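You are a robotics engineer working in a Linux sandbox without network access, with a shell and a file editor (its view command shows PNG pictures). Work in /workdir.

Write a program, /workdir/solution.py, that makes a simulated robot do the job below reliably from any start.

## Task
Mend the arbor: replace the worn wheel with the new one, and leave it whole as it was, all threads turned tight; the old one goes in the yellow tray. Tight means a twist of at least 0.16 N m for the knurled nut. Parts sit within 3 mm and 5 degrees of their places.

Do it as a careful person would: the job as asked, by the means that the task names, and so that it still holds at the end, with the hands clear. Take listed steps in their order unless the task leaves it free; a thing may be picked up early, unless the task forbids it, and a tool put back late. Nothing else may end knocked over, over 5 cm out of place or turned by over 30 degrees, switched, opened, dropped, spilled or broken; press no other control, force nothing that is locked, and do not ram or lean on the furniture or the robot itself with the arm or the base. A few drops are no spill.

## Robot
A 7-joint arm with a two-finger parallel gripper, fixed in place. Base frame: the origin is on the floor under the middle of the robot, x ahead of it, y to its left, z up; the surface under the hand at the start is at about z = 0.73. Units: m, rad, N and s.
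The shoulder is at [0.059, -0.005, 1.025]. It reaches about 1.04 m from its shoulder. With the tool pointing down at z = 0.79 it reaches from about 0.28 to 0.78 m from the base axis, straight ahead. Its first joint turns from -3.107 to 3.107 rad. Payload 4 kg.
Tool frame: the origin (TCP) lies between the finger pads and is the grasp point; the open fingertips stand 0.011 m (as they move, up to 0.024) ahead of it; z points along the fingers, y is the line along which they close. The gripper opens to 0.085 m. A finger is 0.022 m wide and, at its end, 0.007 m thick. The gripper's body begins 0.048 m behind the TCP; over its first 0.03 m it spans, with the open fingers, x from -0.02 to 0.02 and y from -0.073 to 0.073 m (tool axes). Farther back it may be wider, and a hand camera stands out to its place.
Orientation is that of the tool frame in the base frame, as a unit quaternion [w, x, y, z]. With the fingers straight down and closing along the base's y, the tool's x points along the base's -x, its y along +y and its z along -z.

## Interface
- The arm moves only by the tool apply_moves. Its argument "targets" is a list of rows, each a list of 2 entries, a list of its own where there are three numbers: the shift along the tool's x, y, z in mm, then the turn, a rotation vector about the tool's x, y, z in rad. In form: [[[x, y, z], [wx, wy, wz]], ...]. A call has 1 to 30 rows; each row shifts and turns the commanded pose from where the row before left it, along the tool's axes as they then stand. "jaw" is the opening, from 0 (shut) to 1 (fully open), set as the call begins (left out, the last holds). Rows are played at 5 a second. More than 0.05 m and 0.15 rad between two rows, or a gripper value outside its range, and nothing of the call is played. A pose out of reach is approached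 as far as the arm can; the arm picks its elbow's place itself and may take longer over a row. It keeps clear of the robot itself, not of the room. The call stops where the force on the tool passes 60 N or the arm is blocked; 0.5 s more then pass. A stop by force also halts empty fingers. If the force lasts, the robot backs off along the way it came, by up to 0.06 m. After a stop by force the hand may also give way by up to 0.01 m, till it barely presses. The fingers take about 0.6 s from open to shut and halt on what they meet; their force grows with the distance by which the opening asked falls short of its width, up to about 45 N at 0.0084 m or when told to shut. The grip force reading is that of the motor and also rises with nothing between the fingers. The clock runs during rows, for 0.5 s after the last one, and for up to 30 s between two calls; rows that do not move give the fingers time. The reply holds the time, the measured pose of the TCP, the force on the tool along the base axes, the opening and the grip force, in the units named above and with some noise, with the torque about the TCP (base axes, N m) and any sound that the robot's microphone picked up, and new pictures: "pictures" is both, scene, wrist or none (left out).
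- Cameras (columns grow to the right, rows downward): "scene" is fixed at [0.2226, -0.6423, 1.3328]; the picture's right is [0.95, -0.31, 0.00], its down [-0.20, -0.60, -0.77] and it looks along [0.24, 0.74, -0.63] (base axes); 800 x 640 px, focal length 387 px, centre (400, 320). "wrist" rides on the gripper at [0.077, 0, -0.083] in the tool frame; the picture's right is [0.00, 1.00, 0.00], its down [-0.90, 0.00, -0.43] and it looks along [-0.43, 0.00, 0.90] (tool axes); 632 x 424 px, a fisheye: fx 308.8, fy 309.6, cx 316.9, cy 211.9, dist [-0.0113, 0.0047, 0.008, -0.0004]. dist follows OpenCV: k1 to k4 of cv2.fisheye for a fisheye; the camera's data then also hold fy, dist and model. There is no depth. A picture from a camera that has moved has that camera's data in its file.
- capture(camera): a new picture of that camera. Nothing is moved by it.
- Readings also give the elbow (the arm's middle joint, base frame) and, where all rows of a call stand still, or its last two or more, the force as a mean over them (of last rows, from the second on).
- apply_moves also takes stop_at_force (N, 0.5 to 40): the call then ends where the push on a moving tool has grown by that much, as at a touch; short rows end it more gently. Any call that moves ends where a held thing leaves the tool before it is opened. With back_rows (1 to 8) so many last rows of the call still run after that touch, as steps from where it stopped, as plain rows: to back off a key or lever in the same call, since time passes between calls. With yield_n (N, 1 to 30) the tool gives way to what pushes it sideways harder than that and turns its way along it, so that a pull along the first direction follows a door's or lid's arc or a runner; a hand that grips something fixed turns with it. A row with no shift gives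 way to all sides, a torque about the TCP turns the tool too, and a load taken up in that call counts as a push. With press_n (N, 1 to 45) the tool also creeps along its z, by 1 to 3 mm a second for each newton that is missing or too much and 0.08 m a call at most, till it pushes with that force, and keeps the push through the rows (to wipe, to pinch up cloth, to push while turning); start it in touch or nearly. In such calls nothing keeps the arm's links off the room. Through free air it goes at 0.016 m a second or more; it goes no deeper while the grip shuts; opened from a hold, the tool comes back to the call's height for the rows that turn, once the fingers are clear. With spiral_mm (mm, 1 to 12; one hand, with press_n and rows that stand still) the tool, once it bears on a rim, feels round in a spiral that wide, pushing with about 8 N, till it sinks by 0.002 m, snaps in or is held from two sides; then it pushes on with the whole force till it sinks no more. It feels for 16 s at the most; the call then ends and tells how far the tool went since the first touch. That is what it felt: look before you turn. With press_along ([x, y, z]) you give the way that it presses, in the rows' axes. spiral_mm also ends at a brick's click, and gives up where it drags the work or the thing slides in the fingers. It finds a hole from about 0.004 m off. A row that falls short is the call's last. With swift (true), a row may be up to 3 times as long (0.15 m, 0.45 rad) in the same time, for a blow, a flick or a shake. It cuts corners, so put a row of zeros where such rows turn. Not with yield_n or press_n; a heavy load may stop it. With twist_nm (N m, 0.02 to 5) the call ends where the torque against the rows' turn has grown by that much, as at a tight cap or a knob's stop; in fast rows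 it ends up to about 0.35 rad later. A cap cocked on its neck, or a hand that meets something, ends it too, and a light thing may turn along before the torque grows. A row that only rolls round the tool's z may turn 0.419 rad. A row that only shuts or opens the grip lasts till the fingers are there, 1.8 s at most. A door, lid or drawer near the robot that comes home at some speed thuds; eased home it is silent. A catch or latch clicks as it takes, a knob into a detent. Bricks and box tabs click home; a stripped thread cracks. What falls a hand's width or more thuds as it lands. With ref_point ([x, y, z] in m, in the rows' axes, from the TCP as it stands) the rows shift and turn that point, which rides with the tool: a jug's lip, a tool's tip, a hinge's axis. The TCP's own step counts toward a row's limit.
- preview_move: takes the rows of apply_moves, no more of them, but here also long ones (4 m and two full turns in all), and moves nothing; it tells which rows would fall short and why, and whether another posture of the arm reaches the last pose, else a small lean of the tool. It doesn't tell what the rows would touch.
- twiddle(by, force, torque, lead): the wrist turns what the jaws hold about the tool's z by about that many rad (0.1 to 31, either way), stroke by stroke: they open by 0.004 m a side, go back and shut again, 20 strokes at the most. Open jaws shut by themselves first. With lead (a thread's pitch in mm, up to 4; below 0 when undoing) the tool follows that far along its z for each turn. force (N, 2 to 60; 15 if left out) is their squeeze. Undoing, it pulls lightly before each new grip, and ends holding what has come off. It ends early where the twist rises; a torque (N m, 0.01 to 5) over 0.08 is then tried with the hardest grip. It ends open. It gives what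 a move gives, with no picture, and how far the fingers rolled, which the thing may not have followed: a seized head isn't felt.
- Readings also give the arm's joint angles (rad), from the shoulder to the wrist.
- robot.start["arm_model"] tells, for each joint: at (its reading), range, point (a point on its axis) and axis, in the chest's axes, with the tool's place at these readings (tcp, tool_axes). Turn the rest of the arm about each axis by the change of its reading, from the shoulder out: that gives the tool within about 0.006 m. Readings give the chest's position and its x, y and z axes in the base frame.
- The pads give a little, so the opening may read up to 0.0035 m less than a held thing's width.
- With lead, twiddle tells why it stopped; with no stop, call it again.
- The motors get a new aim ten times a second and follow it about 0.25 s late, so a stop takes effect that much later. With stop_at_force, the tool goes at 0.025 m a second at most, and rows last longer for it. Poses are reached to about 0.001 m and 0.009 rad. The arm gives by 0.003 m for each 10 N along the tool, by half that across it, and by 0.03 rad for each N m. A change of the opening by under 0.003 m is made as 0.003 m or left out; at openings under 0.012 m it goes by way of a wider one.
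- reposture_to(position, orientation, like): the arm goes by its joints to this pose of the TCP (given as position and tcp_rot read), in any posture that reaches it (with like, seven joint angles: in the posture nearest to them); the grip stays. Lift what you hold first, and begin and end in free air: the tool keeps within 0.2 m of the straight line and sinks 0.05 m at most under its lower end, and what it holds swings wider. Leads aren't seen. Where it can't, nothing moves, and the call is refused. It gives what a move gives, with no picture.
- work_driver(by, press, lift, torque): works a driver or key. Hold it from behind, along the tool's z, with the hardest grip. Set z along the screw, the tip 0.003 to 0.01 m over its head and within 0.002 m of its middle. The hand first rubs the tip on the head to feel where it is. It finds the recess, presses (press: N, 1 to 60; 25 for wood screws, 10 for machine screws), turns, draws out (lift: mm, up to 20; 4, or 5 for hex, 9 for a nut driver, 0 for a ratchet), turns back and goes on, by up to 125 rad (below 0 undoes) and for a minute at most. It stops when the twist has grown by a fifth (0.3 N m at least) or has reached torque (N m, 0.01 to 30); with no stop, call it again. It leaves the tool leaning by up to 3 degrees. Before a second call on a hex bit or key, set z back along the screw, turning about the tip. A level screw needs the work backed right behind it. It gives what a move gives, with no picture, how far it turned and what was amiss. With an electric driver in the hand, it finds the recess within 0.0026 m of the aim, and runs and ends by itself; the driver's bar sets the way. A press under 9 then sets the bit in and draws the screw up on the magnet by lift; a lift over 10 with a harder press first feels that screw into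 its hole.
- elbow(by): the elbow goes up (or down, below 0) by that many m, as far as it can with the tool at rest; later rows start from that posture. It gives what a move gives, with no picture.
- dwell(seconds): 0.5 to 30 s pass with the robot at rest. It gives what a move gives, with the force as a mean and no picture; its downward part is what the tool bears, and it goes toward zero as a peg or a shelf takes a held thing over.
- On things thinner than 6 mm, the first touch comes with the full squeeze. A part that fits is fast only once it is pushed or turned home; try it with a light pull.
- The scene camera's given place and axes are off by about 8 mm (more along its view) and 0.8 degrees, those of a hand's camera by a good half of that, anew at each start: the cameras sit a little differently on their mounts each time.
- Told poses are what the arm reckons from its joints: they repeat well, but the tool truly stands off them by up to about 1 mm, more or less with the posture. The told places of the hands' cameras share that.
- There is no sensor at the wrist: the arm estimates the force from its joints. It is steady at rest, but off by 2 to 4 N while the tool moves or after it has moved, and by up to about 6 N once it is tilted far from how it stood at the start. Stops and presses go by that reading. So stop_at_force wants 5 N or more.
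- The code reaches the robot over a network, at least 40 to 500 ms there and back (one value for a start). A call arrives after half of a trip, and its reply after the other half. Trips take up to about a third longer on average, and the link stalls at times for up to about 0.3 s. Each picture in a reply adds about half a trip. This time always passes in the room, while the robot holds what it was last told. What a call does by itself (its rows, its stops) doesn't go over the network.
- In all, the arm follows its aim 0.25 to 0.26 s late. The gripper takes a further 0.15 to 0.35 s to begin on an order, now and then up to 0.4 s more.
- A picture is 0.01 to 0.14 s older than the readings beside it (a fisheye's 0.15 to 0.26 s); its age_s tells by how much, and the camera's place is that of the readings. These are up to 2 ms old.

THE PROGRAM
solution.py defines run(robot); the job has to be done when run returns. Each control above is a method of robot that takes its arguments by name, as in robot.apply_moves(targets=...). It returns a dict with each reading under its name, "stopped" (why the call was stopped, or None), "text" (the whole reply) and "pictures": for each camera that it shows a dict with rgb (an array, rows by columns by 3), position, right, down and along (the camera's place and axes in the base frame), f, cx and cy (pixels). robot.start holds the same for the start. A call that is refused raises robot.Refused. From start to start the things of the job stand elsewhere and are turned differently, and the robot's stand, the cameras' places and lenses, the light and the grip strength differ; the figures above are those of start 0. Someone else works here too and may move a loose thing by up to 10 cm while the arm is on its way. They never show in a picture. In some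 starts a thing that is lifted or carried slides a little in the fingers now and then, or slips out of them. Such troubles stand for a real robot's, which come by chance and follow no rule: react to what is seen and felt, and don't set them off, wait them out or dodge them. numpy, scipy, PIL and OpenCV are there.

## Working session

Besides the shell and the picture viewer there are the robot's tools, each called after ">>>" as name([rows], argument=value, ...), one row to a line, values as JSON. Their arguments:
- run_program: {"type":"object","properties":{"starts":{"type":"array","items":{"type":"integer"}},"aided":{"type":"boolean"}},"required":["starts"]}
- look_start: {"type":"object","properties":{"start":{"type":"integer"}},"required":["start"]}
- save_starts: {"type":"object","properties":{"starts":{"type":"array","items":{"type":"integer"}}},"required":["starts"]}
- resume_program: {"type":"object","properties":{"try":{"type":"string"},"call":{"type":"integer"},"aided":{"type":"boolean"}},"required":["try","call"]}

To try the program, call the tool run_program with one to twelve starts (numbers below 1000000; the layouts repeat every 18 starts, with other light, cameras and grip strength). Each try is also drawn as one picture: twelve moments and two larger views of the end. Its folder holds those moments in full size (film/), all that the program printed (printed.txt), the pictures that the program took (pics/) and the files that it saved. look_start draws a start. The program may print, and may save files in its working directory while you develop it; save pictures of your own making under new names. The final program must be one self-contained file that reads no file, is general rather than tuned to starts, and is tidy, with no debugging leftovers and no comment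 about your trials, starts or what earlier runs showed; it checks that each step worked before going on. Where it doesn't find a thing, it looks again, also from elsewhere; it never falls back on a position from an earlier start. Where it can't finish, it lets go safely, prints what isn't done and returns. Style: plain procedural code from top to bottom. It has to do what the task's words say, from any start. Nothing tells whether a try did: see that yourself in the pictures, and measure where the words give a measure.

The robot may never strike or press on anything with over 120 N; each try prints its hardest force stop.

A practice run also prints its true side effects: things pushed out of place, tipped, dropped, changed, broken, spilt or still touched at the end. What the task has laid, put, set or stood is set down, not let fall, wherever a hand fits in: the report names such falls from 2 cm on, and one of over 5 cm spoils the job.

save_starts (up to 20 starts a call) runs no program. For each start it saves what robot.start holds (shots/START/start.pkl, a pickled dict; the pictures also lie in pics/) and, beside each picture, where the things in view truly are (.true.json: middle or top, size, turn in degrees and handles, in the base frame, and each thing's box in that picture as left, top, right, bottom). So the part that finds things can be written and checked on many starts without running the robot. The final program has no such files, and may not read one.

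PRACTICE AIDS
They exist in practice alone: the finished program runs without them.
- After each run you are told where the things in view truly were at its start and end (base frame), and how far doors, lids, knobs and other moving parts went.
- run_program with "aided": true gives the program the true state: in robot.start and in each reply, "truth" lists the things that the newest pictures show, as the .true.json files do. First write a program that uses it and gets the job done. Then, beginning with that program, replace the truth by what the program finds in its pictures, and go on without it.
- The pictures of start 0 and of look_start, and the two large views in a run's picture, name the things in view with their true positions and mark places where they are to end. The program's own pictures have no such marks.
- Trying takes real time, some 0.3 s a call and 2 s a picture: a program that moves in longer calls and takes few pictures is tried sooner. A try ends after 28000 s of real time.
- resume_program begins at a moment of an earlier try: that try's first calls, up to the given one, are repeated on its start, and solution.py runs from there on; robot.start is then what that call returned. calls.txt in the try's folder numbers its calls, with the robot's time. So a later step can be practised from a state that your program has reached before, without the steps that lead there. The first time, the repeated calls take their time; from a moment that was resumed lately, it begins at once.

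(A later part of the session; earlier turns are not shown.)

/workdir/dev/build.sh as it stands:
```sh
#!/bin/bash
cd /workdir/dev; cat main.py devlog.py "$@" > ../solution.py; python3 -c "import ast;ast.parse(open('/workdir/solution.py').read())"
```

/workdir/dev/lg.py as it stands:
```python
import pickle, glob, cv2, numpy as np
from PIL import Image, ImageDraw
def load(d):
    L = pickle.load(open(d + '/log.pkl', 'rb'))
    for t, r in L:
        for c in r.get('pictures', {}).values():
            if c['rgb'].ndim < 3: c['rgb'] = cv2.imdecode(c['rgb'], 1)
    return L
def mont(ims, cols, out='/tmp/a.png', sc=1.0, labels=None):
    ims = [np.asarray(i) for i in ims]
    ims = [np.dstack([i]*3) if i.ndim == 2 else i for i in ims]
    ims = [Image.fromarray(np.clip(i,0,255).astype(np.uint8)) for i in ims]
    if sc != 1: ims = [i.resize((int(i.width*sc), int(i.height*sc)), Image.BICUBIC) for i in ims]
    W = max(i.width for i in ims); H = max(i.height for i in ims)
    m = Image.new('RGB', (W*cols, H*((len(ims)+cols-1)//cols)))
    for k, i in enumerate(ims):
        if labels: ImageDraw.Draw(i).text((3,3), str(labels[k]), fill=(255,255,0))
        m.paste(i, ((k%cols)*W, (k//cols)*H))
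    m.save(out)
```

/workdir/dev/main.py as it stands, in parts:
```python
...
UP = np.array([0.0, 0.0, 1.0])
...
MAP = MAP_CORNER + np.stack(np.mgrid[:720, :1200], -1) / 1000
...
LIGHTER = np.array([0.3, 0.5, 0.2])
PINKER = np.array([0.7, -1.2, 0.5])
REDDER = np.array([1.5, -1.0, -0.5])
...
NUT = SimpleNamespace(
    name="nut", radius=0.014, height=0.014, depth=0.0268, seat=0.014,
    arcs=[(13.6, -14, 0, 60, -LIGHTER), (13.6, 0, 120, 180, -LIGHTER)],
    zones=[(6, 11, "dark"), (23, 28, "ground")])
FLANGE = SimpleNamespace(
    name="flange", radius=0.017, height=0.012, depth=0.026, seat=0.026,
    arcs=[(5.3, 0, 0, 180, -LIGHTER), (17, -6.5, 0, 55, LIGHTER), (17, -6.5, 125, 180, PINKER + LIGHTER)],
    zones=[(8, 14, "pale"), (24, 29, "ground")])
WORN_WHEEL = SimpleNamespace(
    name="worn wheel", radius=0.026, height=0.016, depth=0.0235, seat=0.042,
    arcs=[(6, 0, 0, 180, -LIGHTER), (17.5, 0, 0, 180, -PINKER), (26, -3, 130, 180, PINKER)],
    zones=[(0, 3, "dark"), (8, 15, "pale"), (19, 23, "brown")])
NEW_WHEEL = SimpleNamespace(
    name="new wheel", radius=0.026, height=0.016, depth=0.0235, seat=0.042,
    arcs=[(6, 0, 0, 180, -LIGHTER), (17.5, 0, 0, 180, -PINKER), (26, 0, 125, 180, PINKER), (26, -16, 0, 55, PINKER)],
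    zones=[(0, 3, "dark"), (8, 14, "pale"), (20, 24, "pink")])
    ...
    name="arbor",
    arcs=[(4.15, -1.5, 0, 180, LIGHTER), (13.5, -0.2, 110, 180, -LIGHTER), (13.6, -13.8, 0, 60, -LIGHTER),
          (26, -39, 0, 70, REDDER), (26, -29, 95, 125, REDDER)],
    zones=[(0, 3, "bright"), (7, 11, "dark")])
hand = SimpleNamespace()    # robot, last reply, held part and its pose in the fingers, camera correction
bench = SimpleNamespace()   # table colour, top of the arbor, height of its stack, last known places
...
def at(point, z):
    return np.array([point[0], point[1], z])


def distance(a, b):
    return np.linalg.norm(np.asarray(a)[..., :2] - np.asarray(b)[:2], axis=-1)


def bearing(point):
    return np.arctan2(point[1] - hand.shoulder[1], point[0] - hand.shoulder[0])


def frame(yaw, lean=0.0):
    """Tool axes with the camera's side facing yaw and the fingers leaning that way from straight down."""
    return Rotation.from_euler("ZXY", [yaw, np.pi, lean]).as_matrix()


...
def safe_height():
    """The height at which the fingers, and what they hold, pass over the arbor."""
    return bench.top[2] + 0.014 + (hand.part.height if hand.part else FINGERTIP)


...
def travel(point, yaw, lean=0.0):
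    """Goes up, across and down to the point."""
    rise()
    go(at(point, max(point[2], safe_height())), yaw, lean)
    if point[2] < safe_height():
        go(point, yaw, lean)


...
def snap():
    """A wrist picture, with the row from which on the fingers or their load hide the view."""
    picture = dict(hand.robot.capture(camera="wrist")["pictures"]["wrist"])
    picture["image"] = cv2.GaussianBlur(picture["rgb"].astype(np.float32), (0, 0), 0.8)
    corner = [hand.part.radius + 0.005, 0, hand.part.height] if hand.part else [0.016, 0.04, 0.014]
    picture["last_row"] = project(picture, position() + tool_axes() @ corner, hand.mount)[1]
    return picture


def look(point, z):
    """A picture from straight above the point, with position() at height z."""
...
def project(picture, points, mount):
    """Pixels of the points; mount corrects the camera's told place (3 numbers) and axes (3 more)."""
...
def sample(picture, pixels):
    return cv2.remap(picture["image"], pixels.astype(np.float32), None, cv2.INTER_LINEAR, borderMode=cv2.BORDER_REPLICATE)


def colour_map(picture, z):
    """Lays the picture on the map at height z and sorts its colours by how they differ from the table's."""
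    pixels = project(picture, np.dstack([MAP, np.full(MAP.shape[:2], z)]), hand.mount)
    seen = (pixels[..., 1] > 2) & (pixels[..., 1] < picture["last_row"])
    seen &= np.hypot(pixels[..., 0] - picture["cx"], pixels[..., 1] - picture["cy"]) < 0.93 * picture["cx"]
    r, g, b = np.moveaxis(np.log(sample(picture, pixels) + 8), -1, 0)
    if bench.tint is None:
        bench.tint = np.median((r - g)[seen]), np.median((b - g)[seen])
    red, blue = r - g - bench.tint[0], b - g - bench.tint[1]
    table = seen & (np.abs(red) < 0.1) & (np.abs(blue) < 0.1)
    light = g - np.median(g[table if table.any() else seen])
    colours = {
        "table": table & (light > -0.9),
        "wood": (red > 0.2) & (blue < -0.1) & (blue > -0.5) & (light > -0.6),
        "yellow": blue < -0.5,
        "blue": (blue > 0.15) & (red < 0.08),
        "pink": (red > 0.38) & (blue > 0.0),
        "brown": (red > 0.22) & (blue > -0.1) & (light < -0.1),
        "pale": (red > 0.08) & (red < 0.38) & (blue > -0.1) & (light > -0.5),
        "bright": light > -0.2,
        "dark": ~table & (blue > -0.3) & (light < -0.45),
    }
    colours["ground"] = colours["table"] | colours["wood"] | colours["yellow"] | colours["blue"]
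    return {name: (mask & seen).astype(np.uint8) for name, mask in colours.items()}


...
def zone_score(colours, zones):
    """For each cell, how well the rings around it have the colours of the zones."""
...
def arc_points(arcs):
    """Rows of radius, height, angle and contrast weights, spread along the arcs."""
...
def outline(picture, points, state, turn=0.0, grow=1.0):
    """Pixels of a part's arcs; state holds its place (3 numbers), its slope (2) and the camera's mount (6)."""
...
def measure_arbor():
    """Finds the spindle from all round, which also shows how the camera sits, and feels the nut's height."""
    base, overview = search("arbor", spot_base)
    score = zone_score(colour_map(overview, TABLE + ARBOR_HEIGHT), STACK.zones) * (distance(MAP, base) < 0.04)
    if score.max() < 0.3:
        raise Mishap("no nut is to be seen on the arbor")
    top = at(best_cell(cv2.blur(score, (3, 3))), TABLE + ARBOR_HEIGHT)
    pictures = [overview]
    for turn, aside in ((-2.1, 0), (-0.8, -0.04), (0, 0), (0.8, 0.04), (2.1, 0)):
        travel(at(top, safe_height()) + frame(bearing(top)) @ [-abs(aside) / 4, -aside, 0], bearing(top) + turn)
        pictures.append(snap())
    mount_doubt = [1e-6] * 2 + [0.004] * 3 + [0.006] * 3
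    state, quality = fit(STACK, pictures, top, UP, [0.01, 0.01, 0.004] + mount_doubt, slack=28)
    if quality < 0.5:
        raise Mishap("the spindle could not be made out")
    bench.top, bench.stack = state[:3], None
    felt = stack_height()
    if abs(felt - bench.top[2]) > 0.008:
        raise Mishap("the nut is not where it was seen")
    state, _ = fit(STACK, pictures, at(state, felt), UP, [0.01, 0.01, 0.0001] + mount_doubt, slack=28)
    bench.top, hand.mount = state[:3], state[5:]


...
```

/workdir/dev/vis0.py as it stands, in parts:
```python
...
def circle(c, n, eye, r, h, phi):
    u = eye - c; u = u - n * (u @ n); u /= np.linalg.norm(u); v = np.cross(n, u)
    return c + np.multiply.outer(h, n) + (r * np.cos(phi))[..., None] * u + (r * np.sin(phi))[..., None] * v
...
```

View /tmp/a.png

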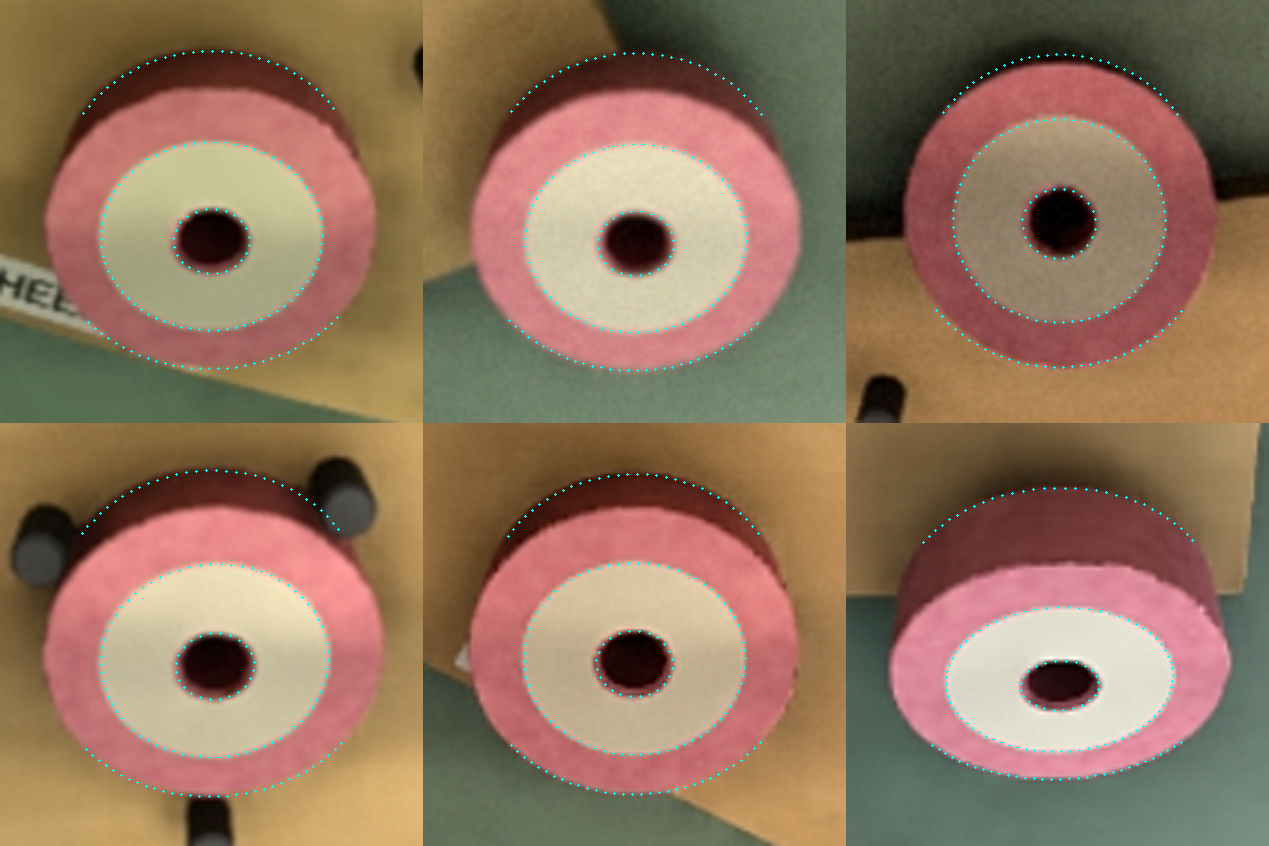

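```bash
cd /workdir/dev; python3 - <<'E'
s=open('main.py').read()
s=s.replace('''arcs=[(6, 0, 0, 180, -LIGHTER), (17.5, 0, 0, 180, -PINKER), (26, 0, 125, 180, PINKER), (26, -16, 0, 55, PINKER)],''','''arcs=[(5.6, 0.5, 0, 180, -LIGHTER), (17.4, 0.5, 0, 180, -PINKER), (26, 0, 125, 180, PINKER),
          (26, 0, 0, 55, PINKER + LIGHTER)],''')
s=s.replace('''arcs=[(6, 0, 0, 180, -LIGHTER), (17.5, 0, 0, 180, -PINKER), (26, -3, 130, 180, PINKER)],''','''arcs=[(5.6, 0.5, 0, 180, -LIGHTER), (17.4, 0.5, 0, 180, -PINKER), (26, -3, 130, 180, PINKER)],''')
s=s.replace('''arcs=[(4.15, -1.5, 0, 180, LIGHTER), (13.5, -0.2, 110, 180, -LIGHTER), (13.6, -13.8, 0, 60, -LIGHTER),
          (26, -39, 0, 70, REDDER), (26, -29, 95, 125, REDDER)],''','''arcs=[(4.1, -0.3, 0, 180, LIGHTER), (13.6, 0.7, 110, 180, -LIGHTER), (13.6, -12.2, 0, 60, -LIGHTER),
          (26, -38.5, 0, 70, REDDER), (26, -28, 95, 125, REDDER)],''')
s=s.replace('''    pictures = [overview]
    for turn, aside in ((-2.1, 0), (-0.8, -0.04), (0, 0), (0.8, 0.04), (2.1, 0)):
        travel(at(top, safe_height()) + frame(bearing(top)) @ [-abs(aside) / 4, -aside, 0], bearing(top) + turn)
        pictures.append(snap())
''','''    pictures = [look(top[:2] + [-0.04, aside], safe_height() + 0.13) for aside in (-0.12, 0.12)]
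    for turn, aside in ((-2.1, 0), (-0.8, -0.04), (0, 0), (0.8, 0.04), (2.1, 0)):
        travel(at(top, safe_height()) + frame(bearing(top)) @ [-abs(aside) / 4, -aside, 0], bearing(top) + turn)
        pictures.append(snap())
''')
s=s.replace('''"dark": ~table & (blue > -0.3) & (light < -0.45),''','''"dark": ~table & (blue > -0.3) & (light + np.maximum(red - 0.3, 0) < -0.45),''')
s=s.replace('''zones=[(8, 14, "pale"), (24, 29, "ground")])''','''zones=[(0, 3, "dim"), (8, 14, "pale"), (24, 29, "ground")])''')
s=s.replace('''        "bright": light > -0.2,
''','''        "bright": light > -0.2,
        "dim": light < -0.1,
''')
open('main.py','w').write(s)
E
./build.sh
```

```text
(no output)
```

>>> run_program(starts=[36,40,45], aided=true)

```text
start 36: the program ran to its end; ended at 580 s after 290 calls; force stops 0; side effects: none; picture: runs/008_start36/film.png
truly, at the start (base frame, m): arbor middle [0.569, 0.021, 0.796], turned -80.0 degrees; new wheel middle [0.49, 0.233, 0.747], turned -4.0 degrees; arbor flange middle [0.569, 0.021, 0.844], turned -80.0 degrees; knurled nut middle [0.569, 0.021, 0.857], turned -80.0 degrees; worn wheel middle [0.569, 0.021, 0.83], turned -80.0 degrees; tray top [0.51, -0.231, 0.734], turned -98.0 degrees; yellow tray middle [0.51, -0.231, 0.745], turned -98.0 degrees
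truly, at the end (base frame, m): arbor middle [0.569, 0.021, 0.796], turned -80.0 degrees; arbor flange middle [0.569, 0.021, 0.816], turned -80.0 degrees; new wheel middle [0.49, 0.233, 0.747], turned -4.0 degrees; arbor flange middle [0.417, -0.067, 0.736], turned -92.0 degrees; knurled nut middle [0.408, 0.015, 0.737], turned 81.0 degrees; worn wheel middle [0.509, -0.23, 0.742], turned -78.0 degrees; tray top [0.51, -0.231, 0.734], turned -98.0 degrees; yellow tray middle [0.51, -0.231, 0.745], turned -98.0 degrees; end stop middle [0.775, 0.005, 0.752], turned -103.0 degrees
Trying again: the worn wheel is nowhere to be seen.
Trying again: the worn wheel is nowhere to be seen.
Trying again: the worn wheel is nowhere to be seen.
Trying again: the worn wheel is nowhere to be seen.
Trying again: the worn wheel is nowhere to be seen.
Stopped: the worn wheel is nowhere to be seen. Not done: put the worn wheel in the tray, put the new wheel on, put the flange on, put the nut on, tighten the nut, check the tray.

start 40: the program ran to its end; ended at 552 s after 286 calls; force stops 0; side effects: none; picture: runs/008_start40/film.png
truly, at the start (base frame, m): arbor middle [0.675, -0.138, 0.796], turned -61.0 degrees; new wheel middle [0.778, 0.06, 0.746], turned -127.0 degrees; arbor flange middle [0.675, -0.138, 0.844], turned -61.0 degrees; knurled nut middle [0.675, -0.138, 0.857], turned -61.0 degrees; worn wheel middle [0.675, -0.138, 0.83], turned -61.0 degrees; tray top [0.7, -0.36, 0.734], turned -93.0 degrees
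truly, at the end (base frame, m): arbor middle [0.675, -0.138, 0.796], turned -61.0 degrees; arbor flange middle [0.675, -0.138, 0.816], turned -61.0 degrees; new wheel middle [0.778, 0.06, 0.746], turned -127.0 degrees; arbor flange middle [0.535, -0.023, 0.736], turned -50.0 degrees; knurled nut middle [0.522, -0.103, 0.737], turned 96.0 degrees; worn wheel middle [0.7, -0.36, 0.742], turned -61.0 degrees; tray top [0.701, -0.36, 0.734], turned -93.0 degrees; yellow tray middle [0.701, -0.36, 0.745], turned -93.0 degrees
Trying again: the worn wheel is nowhere to be seen.
Trying again: the worn wheel is nowhere to be seen.
Trying again: the worn wheel is nowhere to be seen.
Trying again: the worn wheel is nowhere to be seen.
Trying again: the worn wheel is nowhere to be seen.
Stopped: the worn wheel is nowhere to be seen. Not done: put the worn wheel in the tray, put the new wheel on, put the flange on, put the nut on, tighten the nut, check the tray.

start 45: the program ran to its end; ended at 520 s after 291 calls; force stops 0; side effects: none; picture: runs/008_start45/film.png
truly, at the start (base frame, m): arbor middle [0.765, -0.058, 0.796], turned -43.0 degrees; new wheel middle [0.7, 0.226, 0.747], turned 178.0 degrees; arbor flange middle [0.765, -0.058, 0.844], turned -43.0 degrees; knurled nut middle [0.765, -0.058, 0.857], turned -43.0 degrees; worn wheel middle [0.765, -0.058, 0.83], turned -43.0 degrees; tray top [0.676, -0.287, 0.734], turned -72.0 degrees
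truly, at the end (base frame, m): arbor middle [0.765, -0.058, 0.796], turned -43.0 degrees; arbor flange middle [0.765, -0.058, 0.816], turned -43.0 degrees; new wheel middle [0.7, 0.226, 0.747], turned 178.0 degrees; arbor flange middle [0.607, -0.122, 0.736], turned -51.0 degrees; knurled nut middle [0.593, -0.041, 0.737], turned -139.0 degrees; worn wheel middle [0.676, -0.287, 0.742], turned -18.0 degrees; tray top [0.676, -0.287, 0.734], turned -72.0 degrees; yellow tray middle [0.676, -0.287, 0.745], turned -72.0 degrees
Trying again: the nut slipped out of the fingers.
Trying again: the worn wheel slipped out of the fingers.
Trying again: the worn wheel is nowhere to be seen.
Trying again: the worn wheel is nowhere to be seen.
Trying again: the worn wheel is nowhere to be seen.
Trying again: the worn wheel is nowhere to be seen.
Trying again: the worn wheel is nowhere to be seen.
Stopped: the worn wheel is nowhere to be seen. Not done: put the worn wheel in the tray, put the new wheel on, put the flange on, put the nut on, tighten the nut, check the tray.
```

```bash
cd /workdir/dev; cat > tr.py <<'E'
import pickle, sys, glob, numpy as np, json
from PIL import Image
def rd(x):
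    d=sorted(glob.glob(f'/workdir/runs/*_start{x}'))[-1] if '_' not in str(x) else glob.glob(f'/workdir/runs/{x}')[0]
    return d, pickle.load(open(d+'/log.pkl','rb'))
def picture(d,p):
    import cv2
    p=dict(p); p['rgb']=np.array(Image.open(f"{d}/pics/{p['call']:03d}_wrist.png").convert('RGB'))
    p['image']=cv2.GaussianBlur(p['rgb'].astype(np.float32),(0,0),0.8); return p
def truth(r): return {('lower' if t['name']=='arbor flange' and t['centre'][2]==0.816 else t['name']):t for t in r.get('truth',[])}
def R(x,n=4): return np.round(np.array(x,float),n).tolist()
def line(e):
    if e['kind']=='call':
        r=e['reply']; kw={k:(round(v,3) if isinstance(v,float) else v) for k,v in e['kw'].items() if k!='targets'}
        ch='>'.join(c for c in e['chain'][1:] if c not in('retry','play'))[-46:]
        if 'position' not in r:
            return f"{e['n']} SNAP {ch} "+' '.join(f"{k[:6]}{t['centre']}/{t['tilt']}" for k,t in truth(r).items() if k in('knurled nut','arbor flange','new wheel','worn wheel'))
        return f"{e['n']} {r['time_s']:.0f}s {ch} x{len(e['kw'].get('targets',[]))} {kw or ''} p{R(r['position'])} F{R(r['contact_force'],0)} Tz{r['wrist_torque'][2]} w{r['width']} {(r['stopped'] or '')[:70]}"
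    if e['kind']=='mishap': return f"   !! {e['name']}: {e['text']}"
    if e['name']=='fit': return f"   fit {e['args'][0]} n{len(e['args'][1])} {R(e['out'][0][:5])} q{e['out'][1]:.2f}"+(f" mount{R(e['out'][0][5:]*1000,1)}" if e['args'][0]=='arbor' else '')
    if e['name']=='check_grip': return f"   check_grip {e['out']} {R(e['offset']*1000,1)} {e['pitch']:.3f}"
    if e['name'] in('snap','lower'): return None
    return f"   {e['name']} {e['out']}"
if __name__=='__main__':
    d,L=rd(sys.argv[1]); a,b=int(sys.argv[2]),int(sys.argv[3])
    for e in L:
        if a<=e['n']<=b and line(e): print(line(e))
E
python3 tr.py 45 0 135 | cut -c1-210
```

```text
1 9s run>begin x0 {'position': [0.55, 0.0, 1.08], 'orientation': [np.float64(6.123233995736766e-17), np.float64(1.0), np.float64(0.0), np.float64(0.0)], 'like': [0, 0.4, 0, 1.3, 0, 1.4, 0]} p[0.5498, -0.0003, 1
2 10s run>take_stock>look>travel>go x3  p[0.5758, 0.0007, 1.032] F[-2.0, -2.0, -1.0] Tz0.27 w0.0853 
3 SNAP run>take_stock>look>snap new wh[0.7, 0.226, 0.747]/0 arbor [0.765, -0.058, 0.844]/0 knurle[0.765, -0.058, 0.857]/0 worn w[0.765, -0.058, 0.83]/0
   spot_base [ 0.76947546 -0.04993576]
   spot_part None
   tray_outline [array([ 0.67755002, -0.26965001]), np.float64(0.3217503730196549), np.True_]
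4 13s run>take_stock>look>travel>go x8  p[0.5802, 0.2414, 1.0316] F[2.0, -1.0, -1.0] Tz0.28 w0.0853 
5 SNAP run>take_stock>look>snap new wh[0.7, 0.226, 0.747]/0 arbor [0.765, -0.058, 0.844]/0 knurle[0.765, -0.058, 0.857]/0 worn w[0.765, -0.058, 0.83]/0
   spot_part None
6 17s run>take_stock>look>travel>go x15  p[0.5794, -0.2418, 1.0323] F[3.0, -2.0, 0.0] Tz0.16 w0.0853 
7 SNAP run>take_stock>look>snap new wh[0.7, 0.226, 0.747]/0 arbor [0.765, -0.058, 0.844]/0 knurle[0.765, -0.058, 0.857]/0 worn w[0.765, -0.058, 0.83]/0
   spot_part None
8 19s run>take_stock>look>travel>go x6  p[0.4128, -0.2344, 1.0317] F[0.0, -2.0, -1.0] Tz0.02 w0.0853 
9 SNAP run>take_stock>look>snap new wh[0.7, 0.226, 0.747]/0 arbor [0.765, -0.058, 0.844]/0 knurle[0.765, -0.058, 0.857]/0 worn w[0.765, -0.058, 0.83]/0
   spot_part None
10 22s run>take_stock>look>travel>go x8  p[0.4055, -0.0005, 1.0323] F[1.0, -2.0, -1.0] Tz0.13 w0.0853 
11 SNAP run>take_stock>look>snap new wh[0.7, 0.226, 0.747]/0 arbor [0.765, -0.058, 0.844]/0 knurle[0.765, -0.058, 0.857]/0 worn w[0.765, -0.058, 0.83]/0
   spot_part None
12 25s run>take_stock>look>travel>go x8  p[0.4132, 0.2359, 1.0325] F[1.0, -2.0, -1.0] Tz0.06 w0.0853 
13 SNAP run>take_stock>look>snap new wh[0.7, 0.226, 0.747]/0 arbor [0.765, -0.058, 0.844]/0 knurle[0.765, -0.058, 0.857]/0 worn w[0.765, -0.058, 0.83]/0
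   spot_part None
14 28s run>take_stock>look>travel>go x10  p[0.6971, 0.1391, 1.0319] F[1.0, -2.0, -2.0] Tz0.27 w0.0853 
15 SNAP run>take_stock>look>snap new wh[0.7, 0.226, 0.747]/0 arbor [0.765, -0.058, 0.844]/0 knurle[0.765, -0.058, 0.857]/0 worn w[0.765, -0.058, 0.83]/0
   spot_part [0.7   0.236]
   take_stock None
16 30s run>measure_arbor>search>look>travel>go x8  p[0.7243, -0.0465, 0.931] F[3.0, -1.0, -2.0] Tz0.2 w0.0853 
17 SNAP run>measure_arbor>search>look>snap new wh[0.7, 0.226, 0.747]/0 arbor [0.765, -0.058, 0.844]/0 knurle[0.765, -0.058, 0.857]/0 worn w[0.765, -0.058, 0.83]/0
   spot_base [ 0.79708457 -0.07677779]
18 32s run>measure_arbor>search>look>travel>go x3  p[0.7527, -0.0719, 0.9318] F[0.0, -1.0, -1.0] Tz0.07 w0.0853 
19 SNAP run>measure_arbor>search>look>snap new wh[0.7, 0.226, 0.747]/0 arbor [0.765, -0.058, 0.844]/0 knurle[0.765, -0.058, 0.857]/0 worn w[0.765, -0.058, 0.83]/0
   spot_base [ 0.76772451 -0.05016416]
20 33s run>measure_arbor>search>look>travel>go x3  p[0.7235, -0.047, 0.9318] F[0.0, -2.0, -0.0] Tz0.16 w0.0853 
21 SNAP run>measure_arbor>search>look>snap new wh[0.7, 0.226, 0.747]/0 arbor [0.765, -0.058, 0.844]/0 knurle[0.765, -0.058, 0.857]/0 worn w[0.765, -0.058, 0.83]/0
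   spot_base [ 0.7964896  -0.07673118]
22 35s run>measure_arbor>search>look>travel>go x3  p[0.7525, -0.0725, 0.9322] F[1.0, -0.0, -2.0] Tz0.27 w0.0853 
23 SNAP run>measure_arbor>search>look>snap new wh[0.7, 0.226, 0.747]/0 arbor [0.765, -0.058, 0.844]/0 knurle[0.765, -0.058, 0.857]/0 worn w[0.765, -0.058, 0.83]/0
   spot_base [ 0.78704762 -0.06799775]
24 37s run>measure_arbor>look>travel>go x6  p[0.6861, -0.16, 1.0322] F[1.0, -2.0, -1.0] Tz-0.03 w0.0853 
25 SNAP run>measure_arbor>look>snap new wh[0.7, 0.226, 0.747]/0 arbor [0.765, -0.058, 0.844]/0 knurle[0.765, -0.058, 0.857]/0 worn w[0.765, -0.058, 0.83]/0
26 40s run>measure_arbor>look>travel>go x8  p[0.6864, 0.0651, 1.031] F[1.0, -4.0, -1.0] Tz0.05 w0.0853 
27 SNAP run>measure_arbor>look>snap new wh[0.7, 0.226, 0.747]/0 arbor [0.765, -0.058, 0.844]/0 knurle[0.765, -0.058, 0.857]/0 worn w[0.765, -0.058, 0.83]/0
28 44s run>measure_arbor>travel>go x18  p[0.7629, -0.0498, 0.9009] F[0.0, -1.0, -1.0] Tz0.2 w0.0853 
29 SNAP run>measure_arbor>snap new wh[0.7, 0.226, 0.747]/0 arbor [0.765, -0.058, 0.844]/0 knurle[0.765, -0.058, 0.857]/0 worn w[0.765, -0.058, 0.83]/0
30 47s run>measure_arbor>travel>go x11  p[0.756, -0.0897, 0.9026] F[0.0, -1.0, -2.0] Tz0.03 w0.0853 
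31 SNAP run>measure_arbor>snap new wh[0.7, 0.226, 0.747]/0 arbor [0.765, -0.058, 0.844]/0 knurle[0.765, -0.058, 0.857]/0 worn w[0.765, -0.058, 0.83]/0
32 50s run>measure_arbor>travel>go x7  p[0.7612, -0.0504, 0.9009] F[-0.0, 0.0, -0.0] Tz0.19 w0.0853 
33 SNAP run>measure_arbor>snap new wh[0.7, 0.226, 0.747]/0 arbor [0.765, -0.058, 0.844]/0 knurle[0.765, -0.058, 0.857]/0 worn w[0.765, -0.058, 0.83]/0
34 52s run>measure_arbor>travel>go x7  p[0.7624, -0.0103, 0.9035] F[1.0, -1.0, -1.0] Tz-0.02 w0.0853 
35 SNAP run>measure_arbor>snap new wh[0.7, 0.226, 0.747]/0 arbor [0.765, -0.058, 0.844]/0 knurle[0.765, -0.058, 0.857]/0 worn w[0.765, -0.058, 0.83]/0
36 55s run>measure_arbor>travel>go x11  p[0.762, -0.0511, 0.9011] F[2.0, -0.0, 1.0] Tz0.13 w0.0853 
37 SNAP run>measure_arbor>snap new wh[0.7, 0.226, 0.747]/0 arbor [0.765, -0.058, 0.844]/0 knurle[0.765, -0.058, 0.857]/0 worn w[0.765, -0.058, 0.83]/0
   fit arbor n7 [0.7641, -0.0591, 0.8617, 0.0, -0.0] q0.94 mount[7.9, 1.9, 1.5, -5.4, 2.6, 2.8]
38 57s run>measure_arbor>stack_height>set_opening x1 {'jaw': 0.212} p[0.762, -0.0511, 0.9011] F[2.0, -0.0, 1.0] Tz0.13 w0.0181 
39 58s run>measure_arbor>stack_height>travel>go x2  p[0.7611, -0.0591, 0.8994] F[0.0, 0.0, 0.0] Tz0.04 w0.0181 
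40 60s run>measure_arbor>stack_height>lower>go x22 {'stop_at_force': 7} p[0.7611, -0.0588, 0.8887] F[0.0, 0.0, 1.0] Tz0.23 w0.0181 stopped in row 7: the force on the tool changed by as much as was aske
41 62s run>measure_arbor>stack_height>lower>go x19 {'stop_at_force': 7} p[0.7622, -0.0586, 0.8886] F[-0.0, 0.0, -0.0] Tz0.12 w0.0181 stopped in row 4: the force on the tool changed by as much as was aske
42 63s run>measure_arbor>stack_height>go x2  p[0.7611, -0.0582, 0.8916] F[0.0, -0.0, -2.0] Tz0.01 w0.0181 
   stack_height 0.8647999999999999
   fit arbor n7 [0.7641, -0.0591, 0.8648, 0.0, -0.0] q0.94 mount[8.0, 3.9, -1.3, -1.3, 2.5, 2.9]
   measure_arbor None
   stack_height 0.8647999999999999
   stack_height 0.8647999999999999
43 64s run>take_off>lift_off>reach_for_stack>go x2  p[0.7613, -0.059, 0.8944] F[0.0, -1.0, -1.0] Tz-0.01 w0.0181 
44 66s >take_off>lift_off>reach_for_stack>set_opening x1 {'jaw': 0.471} p[0.7613, -0.0589, 0.8944] F[0.0, -1.0, -1.0] Tz0.0 w0.04 
45 72s run>take_off>lift_off>reach_for_stack>go x30  p[0.7631, -0.0588, 0.8944] F[2.0, -1.0, -0.0] Tz0.15 w0.04 
46 74s run>take_off>lift_off>reach_for_stack>go x5  p[0.7639, -0.0585, 0.8945] F[1.0, -2.0, -0.0] Tz-0.06 w0.04 
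47 76s run>take_off>lift_off>reach_for_stack>lower>go x7 {'stop_at_force': 7} p[0.763, -0.0591, 0.8774] F[1.0, -1.0, -1.0] Tz0.34 w0.04 
48 77s run>take_off>lift_off>unscrew>grip>set_opening x1 {'jaw': 0.0} p[0.7633, -0.0595, 0.8775] F[2.0, -2.0, -1.0] Tz0.28 w0.0275 
49 83s run>take_off>lift_off>unscrew>roll x14  p[0.764, -0.0579, 0.8787] F[1.0, 2.0, -6.0] Tz0.07 w0.0273 
50 85s >take_off>lift_off>unscrew>release>set_opening x1 {'jaw': 0.459} p[0.7641, -0.058, 0.879] F[0.0, 1.0, -0.0] Tz0.09 w0.0392 
51 91s run>take_off>lift_off>unscrew>roll x13  p[0.7634, -0.0593, 0.8819] F[2.0, -1.0, 0.0] Tz-0.04 w0.0392 
52 92s run>take_off>lift_off>unscrew>go x2  p[0.7638, -0.0585, 0.8776] F[1.0, -2.0, -0.0] Tz0.01 w0.0392 
53 93s run>take_off>lift_off>unscrew>grip>set_opening x1 {'jaw': 0.0} p[0.7641, -0.0589, 0.8777] F[1.0, -2.0, -0.0] Tz-0.03 w0.0273 
54 99s run>take_off>lift_off>unscrew>roll x14  p[0.7643, -0.0581, 0.8789] F[0.0, 0.0, -8.0] Tz0.08 w0.0273 
55 101s >take_off>lift_off>unscrew>release>set_opening x1 {'jaw': 0.459} p[0.7644, -0.0581, 0.879] F[0.0, -3.0, 0.0] Tz0.13 w0.0392 
56 107s run>take_off>lift_off>unscrew>roll x14  p[0.7643, -0.0589, 0.8825] F[1.0, -2.0, -2.0] Tz0.15 w0.0392 
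57 108s run>take_off>lift_off>unscrew>go x2  p[0.7637, -0.0583, 0.8784] F[1.0, -2.0, -1.0] Tz0.24 w0.0392 
58 109s run>take_off>lift_off>unscrew>grip>set_opening x1 {'jaw': 0.0} p[0.7639, -0.0591, 0.8785] F[2.0, -4.0, 0.0] Tz0.26 w0.0275 
59 115s run>take_off>lift_off>unscrew>roll x14  p[0.7644, -0.0583, 0.8795] F[2.0, 2.0, -8.0] Tz0.09 w0.0273 
60 118s >take_off>lift_off>unscrew>release>set_opening x1 {'jaw': 0.459} p[0.7644, -0.0583, 0.8796] F[1.0, -0.0, -1.0] Tz0.02 w0.0392 
61 123s run>take_off>lift_off>unscrew>roll x13  p[0.7641, -0.0584, 0.8822] F[2.0, -2.0, -1.0] Tz0.08 w0.0392 
62 124s run>take_off>lift_off>unscrew>go x2  p[0.7633, -0.0596, 0.8788] F[0.0, -1.0, -2.0] Tz0.03 w0.0392 
63 126s run>take_off>lift_off>unscrew>grip>set_opening x1 {'jaw': 0.0} p[0.7633, -0.0596, 0.8791] F[0.0, -1.0, -2.0] Tz0.01 w0.0275 
64 132s run>take_off>lift_off>unscrew>roll x14  p[0.7643, -0.0582, 0.8804] F[3.0, 1.0, -6.0] Tz-0.02 w0.0273 
65 133s >take_off>lift_off>unscrew>release>set_opening x1 {'jaw': 0.459} p[0.7643, -0.0582, 0.8805] F[-0.0, -1.0, -2.0] Tz0.02 w0.0392 
66 139s run>take_off>lift_off>unscrew>roll x14  p[0.764, -0.0592, 0.8832] F[0.0, -1.0, -1.0] Tz0.03 w0.0392 
67 140s run>take_off>lift_off>unscrew>go x2  p[0.7639, -0.0593, 0.8798] F[1.0, -2.0, -1.0] Tz0.15 w0.0392 
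68 141s run>take_off>lift_off>unscrew>grip>set_opening x1 {'jaw': 0.0} p[0.7639, -0.0593, 0.8801] F[0.0, -1.0, -0.0] Tz0.11 w0.0275 
69 147s run>take_off>lift_off>unscrew>roll x14  p[0.7641, -0.0579, 0.8812] F[4.0, 3.0, -7.0] Tz-0.1 w0.0275 
70 148s >take_off>lift_off>unscrew>release>set_opening x1 {'jaw': 0.459} p[0.7642, -0.058, 0.8815] F[2.0, 0.0, -2.0] Tz0.03 w0.0397 
71 154s run>take_off>lift_off>unscrew>roll x14  p[0.7635, -0.0597, 0.884] F[1.0, -1.0, -1.0] Tz0.24 w0.0397 
72 155s run>take_off>lift_off>unscrew>go x2  p[0.7639, -0.0585, 0.881] F[1.0, -1.0, -0.0] Tz0.21 w0.0397 
73 156s run>take_off>lift_off>unscrew>grip>set_opening x1 {'jaw': 0.0} p[0.7641, -0.0587, 0.8813] F[2.0, -2.0, -0.0] Tz0.22 w0.0281 
74 162s run>take_off>lift_off>unscrew>roll x15  p[0.7642, -0.0581, 0.8823] F[-1.0, 1.0, -7.0] Tz0.09 w0.0275 
75 165s >take_off>lift_off>unscrew>release>set_opening x1 {'jaw': 0.459} p[0.7643, -0.0582, 0.8825] F[-1.0, -2.0, -2.0] Tz0.1 w0.0389 
76 171s run>take_off>lift_off>unscrew>roll x14  p[0.7646, -0.0593, 0.8847] F[1.0, -0.0, -1.0] Tz0.13 w0.0389 
77 172s run>take_off>lift_off>unscrew>go x2  p[0.7638, -0.0588, 0.8828] F[-0.0, -1.0, 0.0] Tz0.1 w0.0389 
78 173s run>take_off>lift_off>unscrew>grip>set_opening x1 {'jaw': 0.0} p[0.7638, -0.0589, 0.8817] F[0.0, -1.0, 0.0] Tz0.32 w0.0281 
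79 179s run>take_off>lift_off>unscrew>roll x14  p[0.764, -0.0579, 0.883] F[1.0, 2.0, -11.0] Tz0.05 w0.0281 
80 181s >take_off>lift_off>unscrew>release>set_opening x1 {'jaw': 0.459} p[0.7641, -0.058, 0.8834] F[0.0, -0.0, -3.0] Tz-0.04 w0.0389 
81 186s run>take_off>lift_off>unscrew>roll x13  p[0.7642, -0.0586, 0.8859] F[0.0, -0.0, -2.0] Tz0.3 w0.0389 
82 187s run>take_off>lift_off>unscrew>go x2  p[0.764, -0.0588, 0.8832] F[-1.0, -1.0, -1.0] Tz0.11 w0.0389 
83 188s run>take_off>lift_off>unscrew>grip>set_opening x1 {'jaw': 0.0} p[0.7633, -0.0592, 0.8827] F[-1.0, -0.0, -1.0] Tz0.01 w0.0275 
84 194s run>take_off>lift_off>unscrew>roll x14  p[0.7636, -0.06, 0.8873] F[1.0, -1.0, -1.0] Tz0.07 w0.0275 
85 196s run>take_off>lift_off>go x5 {'stop_at_force': 20} p[0.7593, -0.0585, 0.9052] F[1.0, -3.0, -3.0] Tz0.03 w0.0275 
86 200s run>take_off>park>look>travel>go x19  p[0.5432, -0.0413, 0.9039] F[-0.0, 0.0, -1.0] Tz-0.1 w0.0275 
87 SNAP run>take_off>park>look>snap new wh[0.7, 0.226, 0.747]/0 arbor [0.765, -0.058, 0.844]/0 knurle[0.542, -0.041, 0.887]/0 worn w[0.765, -0.058, 0.83]/0
88 202s run>take_off>park>set_down>travel>go x3  p[0.6054, -0.0461, 0.9061] F[0.0, -2.0, -1.0] Tz-0.03 w0.0 stopped in row 3: the held thing left the tool; the commanded pose is 
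   !! set_down: the nut slipped out of the fingers
   !! take_off: the nut slipped out of the fingers
89 203s ake_off>is_on_spindle>stack_height>set_opening x1 {'jaw': 0.212} p[0.6052, -0.046, 0.9059] F[0.0, -2.0, -1.0] Tz-0.04 w0.0181 
90 206s >take_off>is_on_spindle>stack_height>travel>go x6  p[0.7614, -0.0589, 0.9028] F[1.0, -1.0, -1.0] Tz0.16 w0.0181 
91 209s n>take_off>is_on_spindle>stack_height>lower>go x22 {'stop_at_force': 7} p[0.761, -0.0584, 0.8743] F[1.0, -0.0, -1.0] Tz0.3 w0.0181 stopped in row 13: the force on the tool changed by as much as was ask
92 210s n>take_off>is_on_spindle>stack_height>lower>go x13 {'stop_at_force': 7} p[0.7612, -0.0582, 0.8743] F[1.0, -1.0, -1.0] Tz0.24 w0.0181 stopped in row 4: the force on the tool changed by as much as was ask
93 212s run>take_off>is_on_spindle>stack_height>go x2  p[0.7611, -0.0587, 0.8766] F[1.0, -0.0, -1.0] Tz0.14 w0.0181 
   stack_height 0.8504999999999999
   stack_height 0.8504999999999999
   take_off None
   stack_height 0.8504999999999999
   stack_height 0.8504999999999999
94 212s run>take_off>lift_off>reach_for_stack>go x2  p[0.7611, -0.0585, 0.8812] F[1.0, -1.0, -1.0] Tz-0.19 w0.0181 
95 214s >take_off>lift_off>reach_for_stack>set_opening x1 {'jaw': 0.541} p[0.761, -0.0585, 0.881] F[1.0, -1.0, -1.0] Tz-0.2 w0.0459 
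96 215s run>take_off>lift_off>reach_for_stack>go x2  p[0.7644, -0.0591, 0.8809] F[1.0, -1.0, -3.0] Tz0.16 w0.0459 
97 217s run>take_off>lift_off>reach_for_stack>lower>go x7 {'stop_at_force': 7} p[0.764, -0.0593, 0.8645] F[1.0, -2.0, -2.0] Tz0.32 w0.0459 
98 219s run>take_off>lift_off>grip>set_opening x1 {'jaw': 0.0} p[0.7642, -0.0588, 0.8647] F[2.0, 1.0, -1.0] Tz0.35 w0.0335 
99 221s run>take_off>lift_off>go x10 {'stop_at_force': 20} p[0.7587, -0.0585, 0.9047] F[0.0, -0.0, -2.0] Tz-0.08 w0.0335 
100 224s run>take_off>park>look>travel>go x8  p[0.5426, -0.0395, 0.9037] F[0.0, -1.0, -2.0] Tz0.36 w0.0335 
101 SNAP run>take_off>park>look>snap new wh[0.7, 0.226, 0.747]/0 arbor [0.543, -0.039, 0.883]/0 knurle[0.593, -0.041, 0.737]/0 worn w[0.765, -0.058, 0.83]/0
102 226s run>take_off>park>set_down>travel>go x4  p[0.6067, -0.1229, 0.9045] F[1.0, 0.0, -2.0] Tz-0.04 w0.0335 
103 227s run>take_off>park>set_down>travel>go x4  p[0.6058, -0.1218, 0.8013] F[0.0, -1.0, -1.0] Tz0.15 w0.0335 
104 231s run>take_off>park>set_down>lower>go x21 {'stop_at_force': 7} p[0.6064, -0.1215, 0.7569] F[1.0, -2.0, -1.0] Tz0.07 w0.0335 stopped in row 18: the force on the tool changed by as much as was ask
105 232s run>take_off>park>set_down>release>set_opening x1 {'jaw': 0.529} p[0.6064, -0.1215, 0.7568] F[2.0, -2.0, -1.0] Tz0.06 w0.0451 
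106 234s run>take_off>park>set_down>rise>go x6  p[0.6062, -0.1221, 0.9034] F[2.0, -1.0, -2.0] Tz0.18 w0.0451 
   set_down None
107 236s ake_off>is_on_spindle>stack_height>set_opening x1 {'jaw': 0.212} p[0.6063, -0.1219, 0.9032] F[1.0, -1.0, -2.0] Tz0.16 w0.0184 
108 238s >take_off>is_on_spindle>stack_height>travel>go x6  p[0.7609, -0.0584, 0.9014] F[0.0, -2.0, -1.0] Tz0.07 w0.0184 
109 242s n>take_off>is_on_spindle>stack_height>lower>go x22 {'stop_at_force': 7} p[0.7604, -0.0585, 0.8622] F[-0.0, -3.0, 2.0] Tz0.16 w0.0184 stopped in row 17: the force on the tool changed by as much as was a
110 243s n>take_off>is_on_spindle>stack_height>lower>go x9 {'stop_at_force': 7} p[0.7605, -0.0587, 0.8622] F[-0.0, -3.0, 1.0] Tz0.09 w0.0184 stopped in row 4: the force on the tool changed by as much as was ask
111 244s run>take_off>is_on_spindle>stack_height>go x2  p[0.7606, -0.0588, 0.8655] F[1.0, -2.0, -0.0] Tz0.05 w0.0184 
   stack_height 0.8383999999999999
   take_off None
   stack_height 0.8383999999999999
   stack_height 0.8383999999999999
112 245s run>take_off>lift_off>reach_for_stack>go x2  p[0.7604, -0.058, 0.8682] F[3.0, -2.0, -1.0] Tz-0.07 w0.0184 
113 246s >take_off>lift_off>reach_for_stack>set_opening x1 {'jaw': 0.753} p[0.7603, -0.058, 0.8679] F[3.0, -2.0, -1.0] Tz-0.07 w0.064 
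114 248s run>take_off>lift_off>reach_for_stack>go x2  p[0.7645, -0.0593, 0.8672] F[1.0, -0.0, -0.0] Tz0.14 w0.064 
115 250s run>take_off>lift_off>reach_for_stack>lower>go x8 {'stop_at_force': 7} p[0.7643, -0.06, 0.8469] F[0.0, -0.0, -1.0] Tz0.27 w0.064 
116 252s run>take_off>lift_off>grip>set_opening x1 {'jaw': 0.0} p[0.7648, -0.0589, 0.8472] F[3.0, 0.0, -0.0] Tz0.12 w0.0521 
117 254s run>take_off>lift_off>go x13 {'stop_at_force': 20} p[0.7645, -0.0594, 0.8917] F[2.0, -1.0, 0.0] Tz-0.06 w0.0 stopped in row 10: the held thing left the tool; the commanded pose is
   !! take_off: the worn wheel slipped out of the fingers
118 255s un>take_off>is_on_spindle>stack_height>rise>go x2  p[0.762, -0.059, 0.9034] F[0.0, -0.0, -1.0] Tz-0.02 w0.0 
119 257s ake_off>is_on_spindle>stack_height>set_opening x1 {'jaw': 0.212} p[0.762, -0.0591, 0.9024] F[0.0, -0.0, -1.0] Tz0.1 w0.0181 
120 258s >take_off>is_on_spindle>stack_height>travel>go x2  p[0.761, -0.0591, 0.9031] F[0.0, 0.0, -1.0] Tz-0.03 w0.0181 
121 262s n>take_off>is_on_spindle>stack_height>lower>go x22 {'stop_at_force': 7} p[0.7609, -0.059, 0.862] F[2.0, -0.0, 2.0] Tz0.22 w0.0181 stopped in row 17: the force on the tool changed by as much as was ask
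122 263s n>take_off>is_on_spindle>stack_height>lower>go x9 {'stop_at_force': 7} p[0.7606, -0.0593, 0.862] F[2.0, 0.0, 2.0] Tz0.05 w0.0181 stopped in row 3: the force on the tool changed by as much as was aske
123 264s run>take_off>is_on_spindle>stack_height>go x2  p[0.7609, -0.0594, 0.8657] F[2.0, -1.0, 0.0] Tz0.0 w0.0181 
   stack_height 0.8382
   stack_height 0.8382
124 265s run>take_off>lift_off>reach_for_stack>go x2  p[0.7614, -0.0589, 0.8678] F[1.0, -2.0, -0.0] Tz-0.08 w0.0181 
125 267s >take_off>lift_off>reach_for_stack>set_opening x1 {'jaw': 0.753} p[0.7614, -0.0589, 0.8678] F[1.0, -2.0, -0.0] Tz-0.06 w0.064 
126 268s run>take_off>lift_off>reach_for_stack>go x2  p[0.7634, -0.0591, 0.8673] F[0.0, -1.0, 0.0] Tz-0.01 w0.064 
127 270s run>take_off>lift_off>reach_for_stack>lower>go x9 {'stop_at_force': 7} p[0.764, -0.0597, 0.8467] F[1.0, -2.0, 0.0] Tz0.34 w0.064 
128 272s run>take_off>lift_off>grip>set_opening x1 {'jaw': 0.0} p[0.7643, -0.0587, 0.8472] F[2.0, 2.0, -0.0] Tz-0.13 w0.0521 
129 275s run>take_off>lift_off>go x13 {'stop_at_force': 20} p[0.7601, -0.059, 0.902] F[0.0, 1.0, -1.0] Tz0.08 w0.0521 
130 278s run>take_off>lay_in_tray>search>look>travel>go x8  p[0.6196, -0.2444, 0.9328] F[-0.0, 0.0, -2.0] Tz-0.02 w0.0516 
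131 SNAP run>take_off>lay_in_tray>search>look>snap new wh[0.7, 0.226, 0.747]/0 arbor [0.607, -0.122, 0.736]/0 knurle[0.593, -0.041, 0.737]/0 worn w[0.62, -0.244, 0.915]/1
   tray_outline [array([ 0.67526442, -0.2873314 ]), np.float64(0.3168251228996619), np.True_]
   tray_outline [array([ 0.67526442, -0.2873314 ]), np.float64(0.3168251228996619), np.True_]
132 280s run>take_off>lay_in_tray>set_down>travel>go x7  p[0.6753, -0.2872, 0.9029] F[-1.0, -1.0, -1.0] Tz-0.09 w0.0516 
133 281s run>take_off>lay_in_tray>set_down>travel>go x4  p[0.6756, -0.2875, 0.8018] F[0.0, -0.0, -1.0] Tz0.14 w0.0516 
134 285s run>take_off>lay_in_tray>set_down>lower>go x20 {'stop_at_force': 7} p[0.676, -0.2876, 0.7597] F[0.0, -0.0, 1.0] Tz0.31 w0.0516 stopped in row 16: the force on the tool changed by as much as was ask
135 287s run>take_off>lay_in_tray>set_down>lower>go x6 {'stop_at_force': 7} p[0.6759, -0.2876, 0.7597] F[0.0, -0.0, 1.0] Tz0.3 w0.0516 stopped in row 3: the force on the tool changed by as much as was aske
```

```bash
cd /workdir/dev; cat > vv.py <<'E'
from tr import *
from lg import mont
import main as m
from main import *
hand.shoulder=np.array([.06,0,1.025])
def snaps(x):
    d,L=rd(x); last=None
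    for e in L:
        if e['kind']=='call': last=e
        if e['kind']=='fn' and e['name']=='snap':
            yield d,e,last
def use(d,e):
    hand.mount=e['mount']; bench.tint=e['tint']; bench.top=e['top']
    return picture(d,e['out'])
def patch(pic,c,z,half=45):
    g=np.arange(-half,half+.1,1)/1000
    P=np.stack([c[0]+g[:,None]+0*g, c[1]+g+0*g[:,None], np.full((len(g),len(g)),z)],-1)
    return sample(pic,project(pic,P,hand.mount))
def draw(pic,part,state,sc=3,half=60):
    uv=outline(pic,arc_points(part.arcs),state)
    c=((uv.min(0)+uv.max(0))/2).round().astype(int)
    im=cv2.getRectSubPix(pic['rgb'],(2*half+1,2*half+1),(float(c[0]),float(c[1])))
    im=cv2.resize(im,None,fx=sc,fy=sc,interpolation=cv2.INTER_CUBIC)
    for p in (uv-c+half+.5)*sc-.5: cv2.circle(im,(int(round(p[0])),int(round(p[1]))),1,(0,255,255),-1)
    return im
NAMES={'knurled nut':NUT,'arbor flange':FLANGE,'worn wheel':WORN_WHEEL,'new wheel':NEW_WHEEL}
E
cat > t3.py <<'E'
from vv import *
ims=[];lab=[]
rr=np.hypot(*np.mgrid[-45:46,-45:46])
for x in (36,40,45):
    cnt={}
    for d,e,c in snaps(x):
        if e['tint'] is None: continue
        pic=None
        for n,t in truth(c['reply']).items():
            if n in NAMES and t['centre'][2]<.76:
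                top=np.array(t['centre'])+UP*NAMES[n].height/2
                hand.mount=e['mount']; uv=project(e['out'],top,hand.mount)
                if not(25<uv[1]<e['out']['last_row']-20 and 150<uv[0]<480): continue
                key=(n,round(e['out']['position'][2],1)); cnt[key]=cnt.get(key,0)+1
                if cnt[key]>2: continue
                pic=pic or use(d,e)
                im=patch(pic,top,top[2]); ims.append(im); lab.append(f"{x} {e['n']}")
                l=np.log(im+8); tb=np.log(sample(pic,project(pic,np.dstack([MAP,np.full(MAP.shape[:2],.73)]),hand.mount))+8)[colour_map(pic,.73)['table']>0]
                f=np.dstack([l[...,0]-l[...,1]-bench.tint[0],l[...,2]-l[...,1]-bench.tint[1],l[...,1]-np.median(tb[:,1])])
                print(x,e['n'],n[:7],key[1],*[f"{z[2]}{R(np.median(f[(rr>=z[0])&(rr<=z[1])],0),2)}" for z in NAMES[n].zones], round(float(zone_score(colour_map(pic,top[2]),NAMES[n].zones)[distance(MAP,top)<.015].max()),2))
mont(ims,8,sc=2,labels=lab)
E
python3 t3.py
```

```text
36 19 new whe 1.1 dark[0.32, -0.21, 0.22] pale[0.31, -0.2, 0.22] pink[0.31, -0.2, 0.18] 0.0Traceback (most recent call last):
  File "/workdir/dev/t3.py", line 16, in <module>
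    pic=pic or use(d,e)
               ~~~^^^^^
  File "/workdir/dev/vv.py", line 14, in use
    return picture(d,e['out'])
  File "/workdir/dev/tr.py", line 8, in picture
    p=dict(p); p['rgb']=np.array(Image.open(f"{d}/pics/{p['call']:03d}_wrist.png").convert('RGB'))
                                 ~~~~~~~~~~^^^^^^^^^^^^^^^^^^^^^^^^^^^^^^^^^^^^^^^
    fp = builtins.open(filename, "rb")
FileNotFoundError: [Errno 2] No such file or directory: '/workdir/runs/008_start36/pics/103_wrist.png'
```

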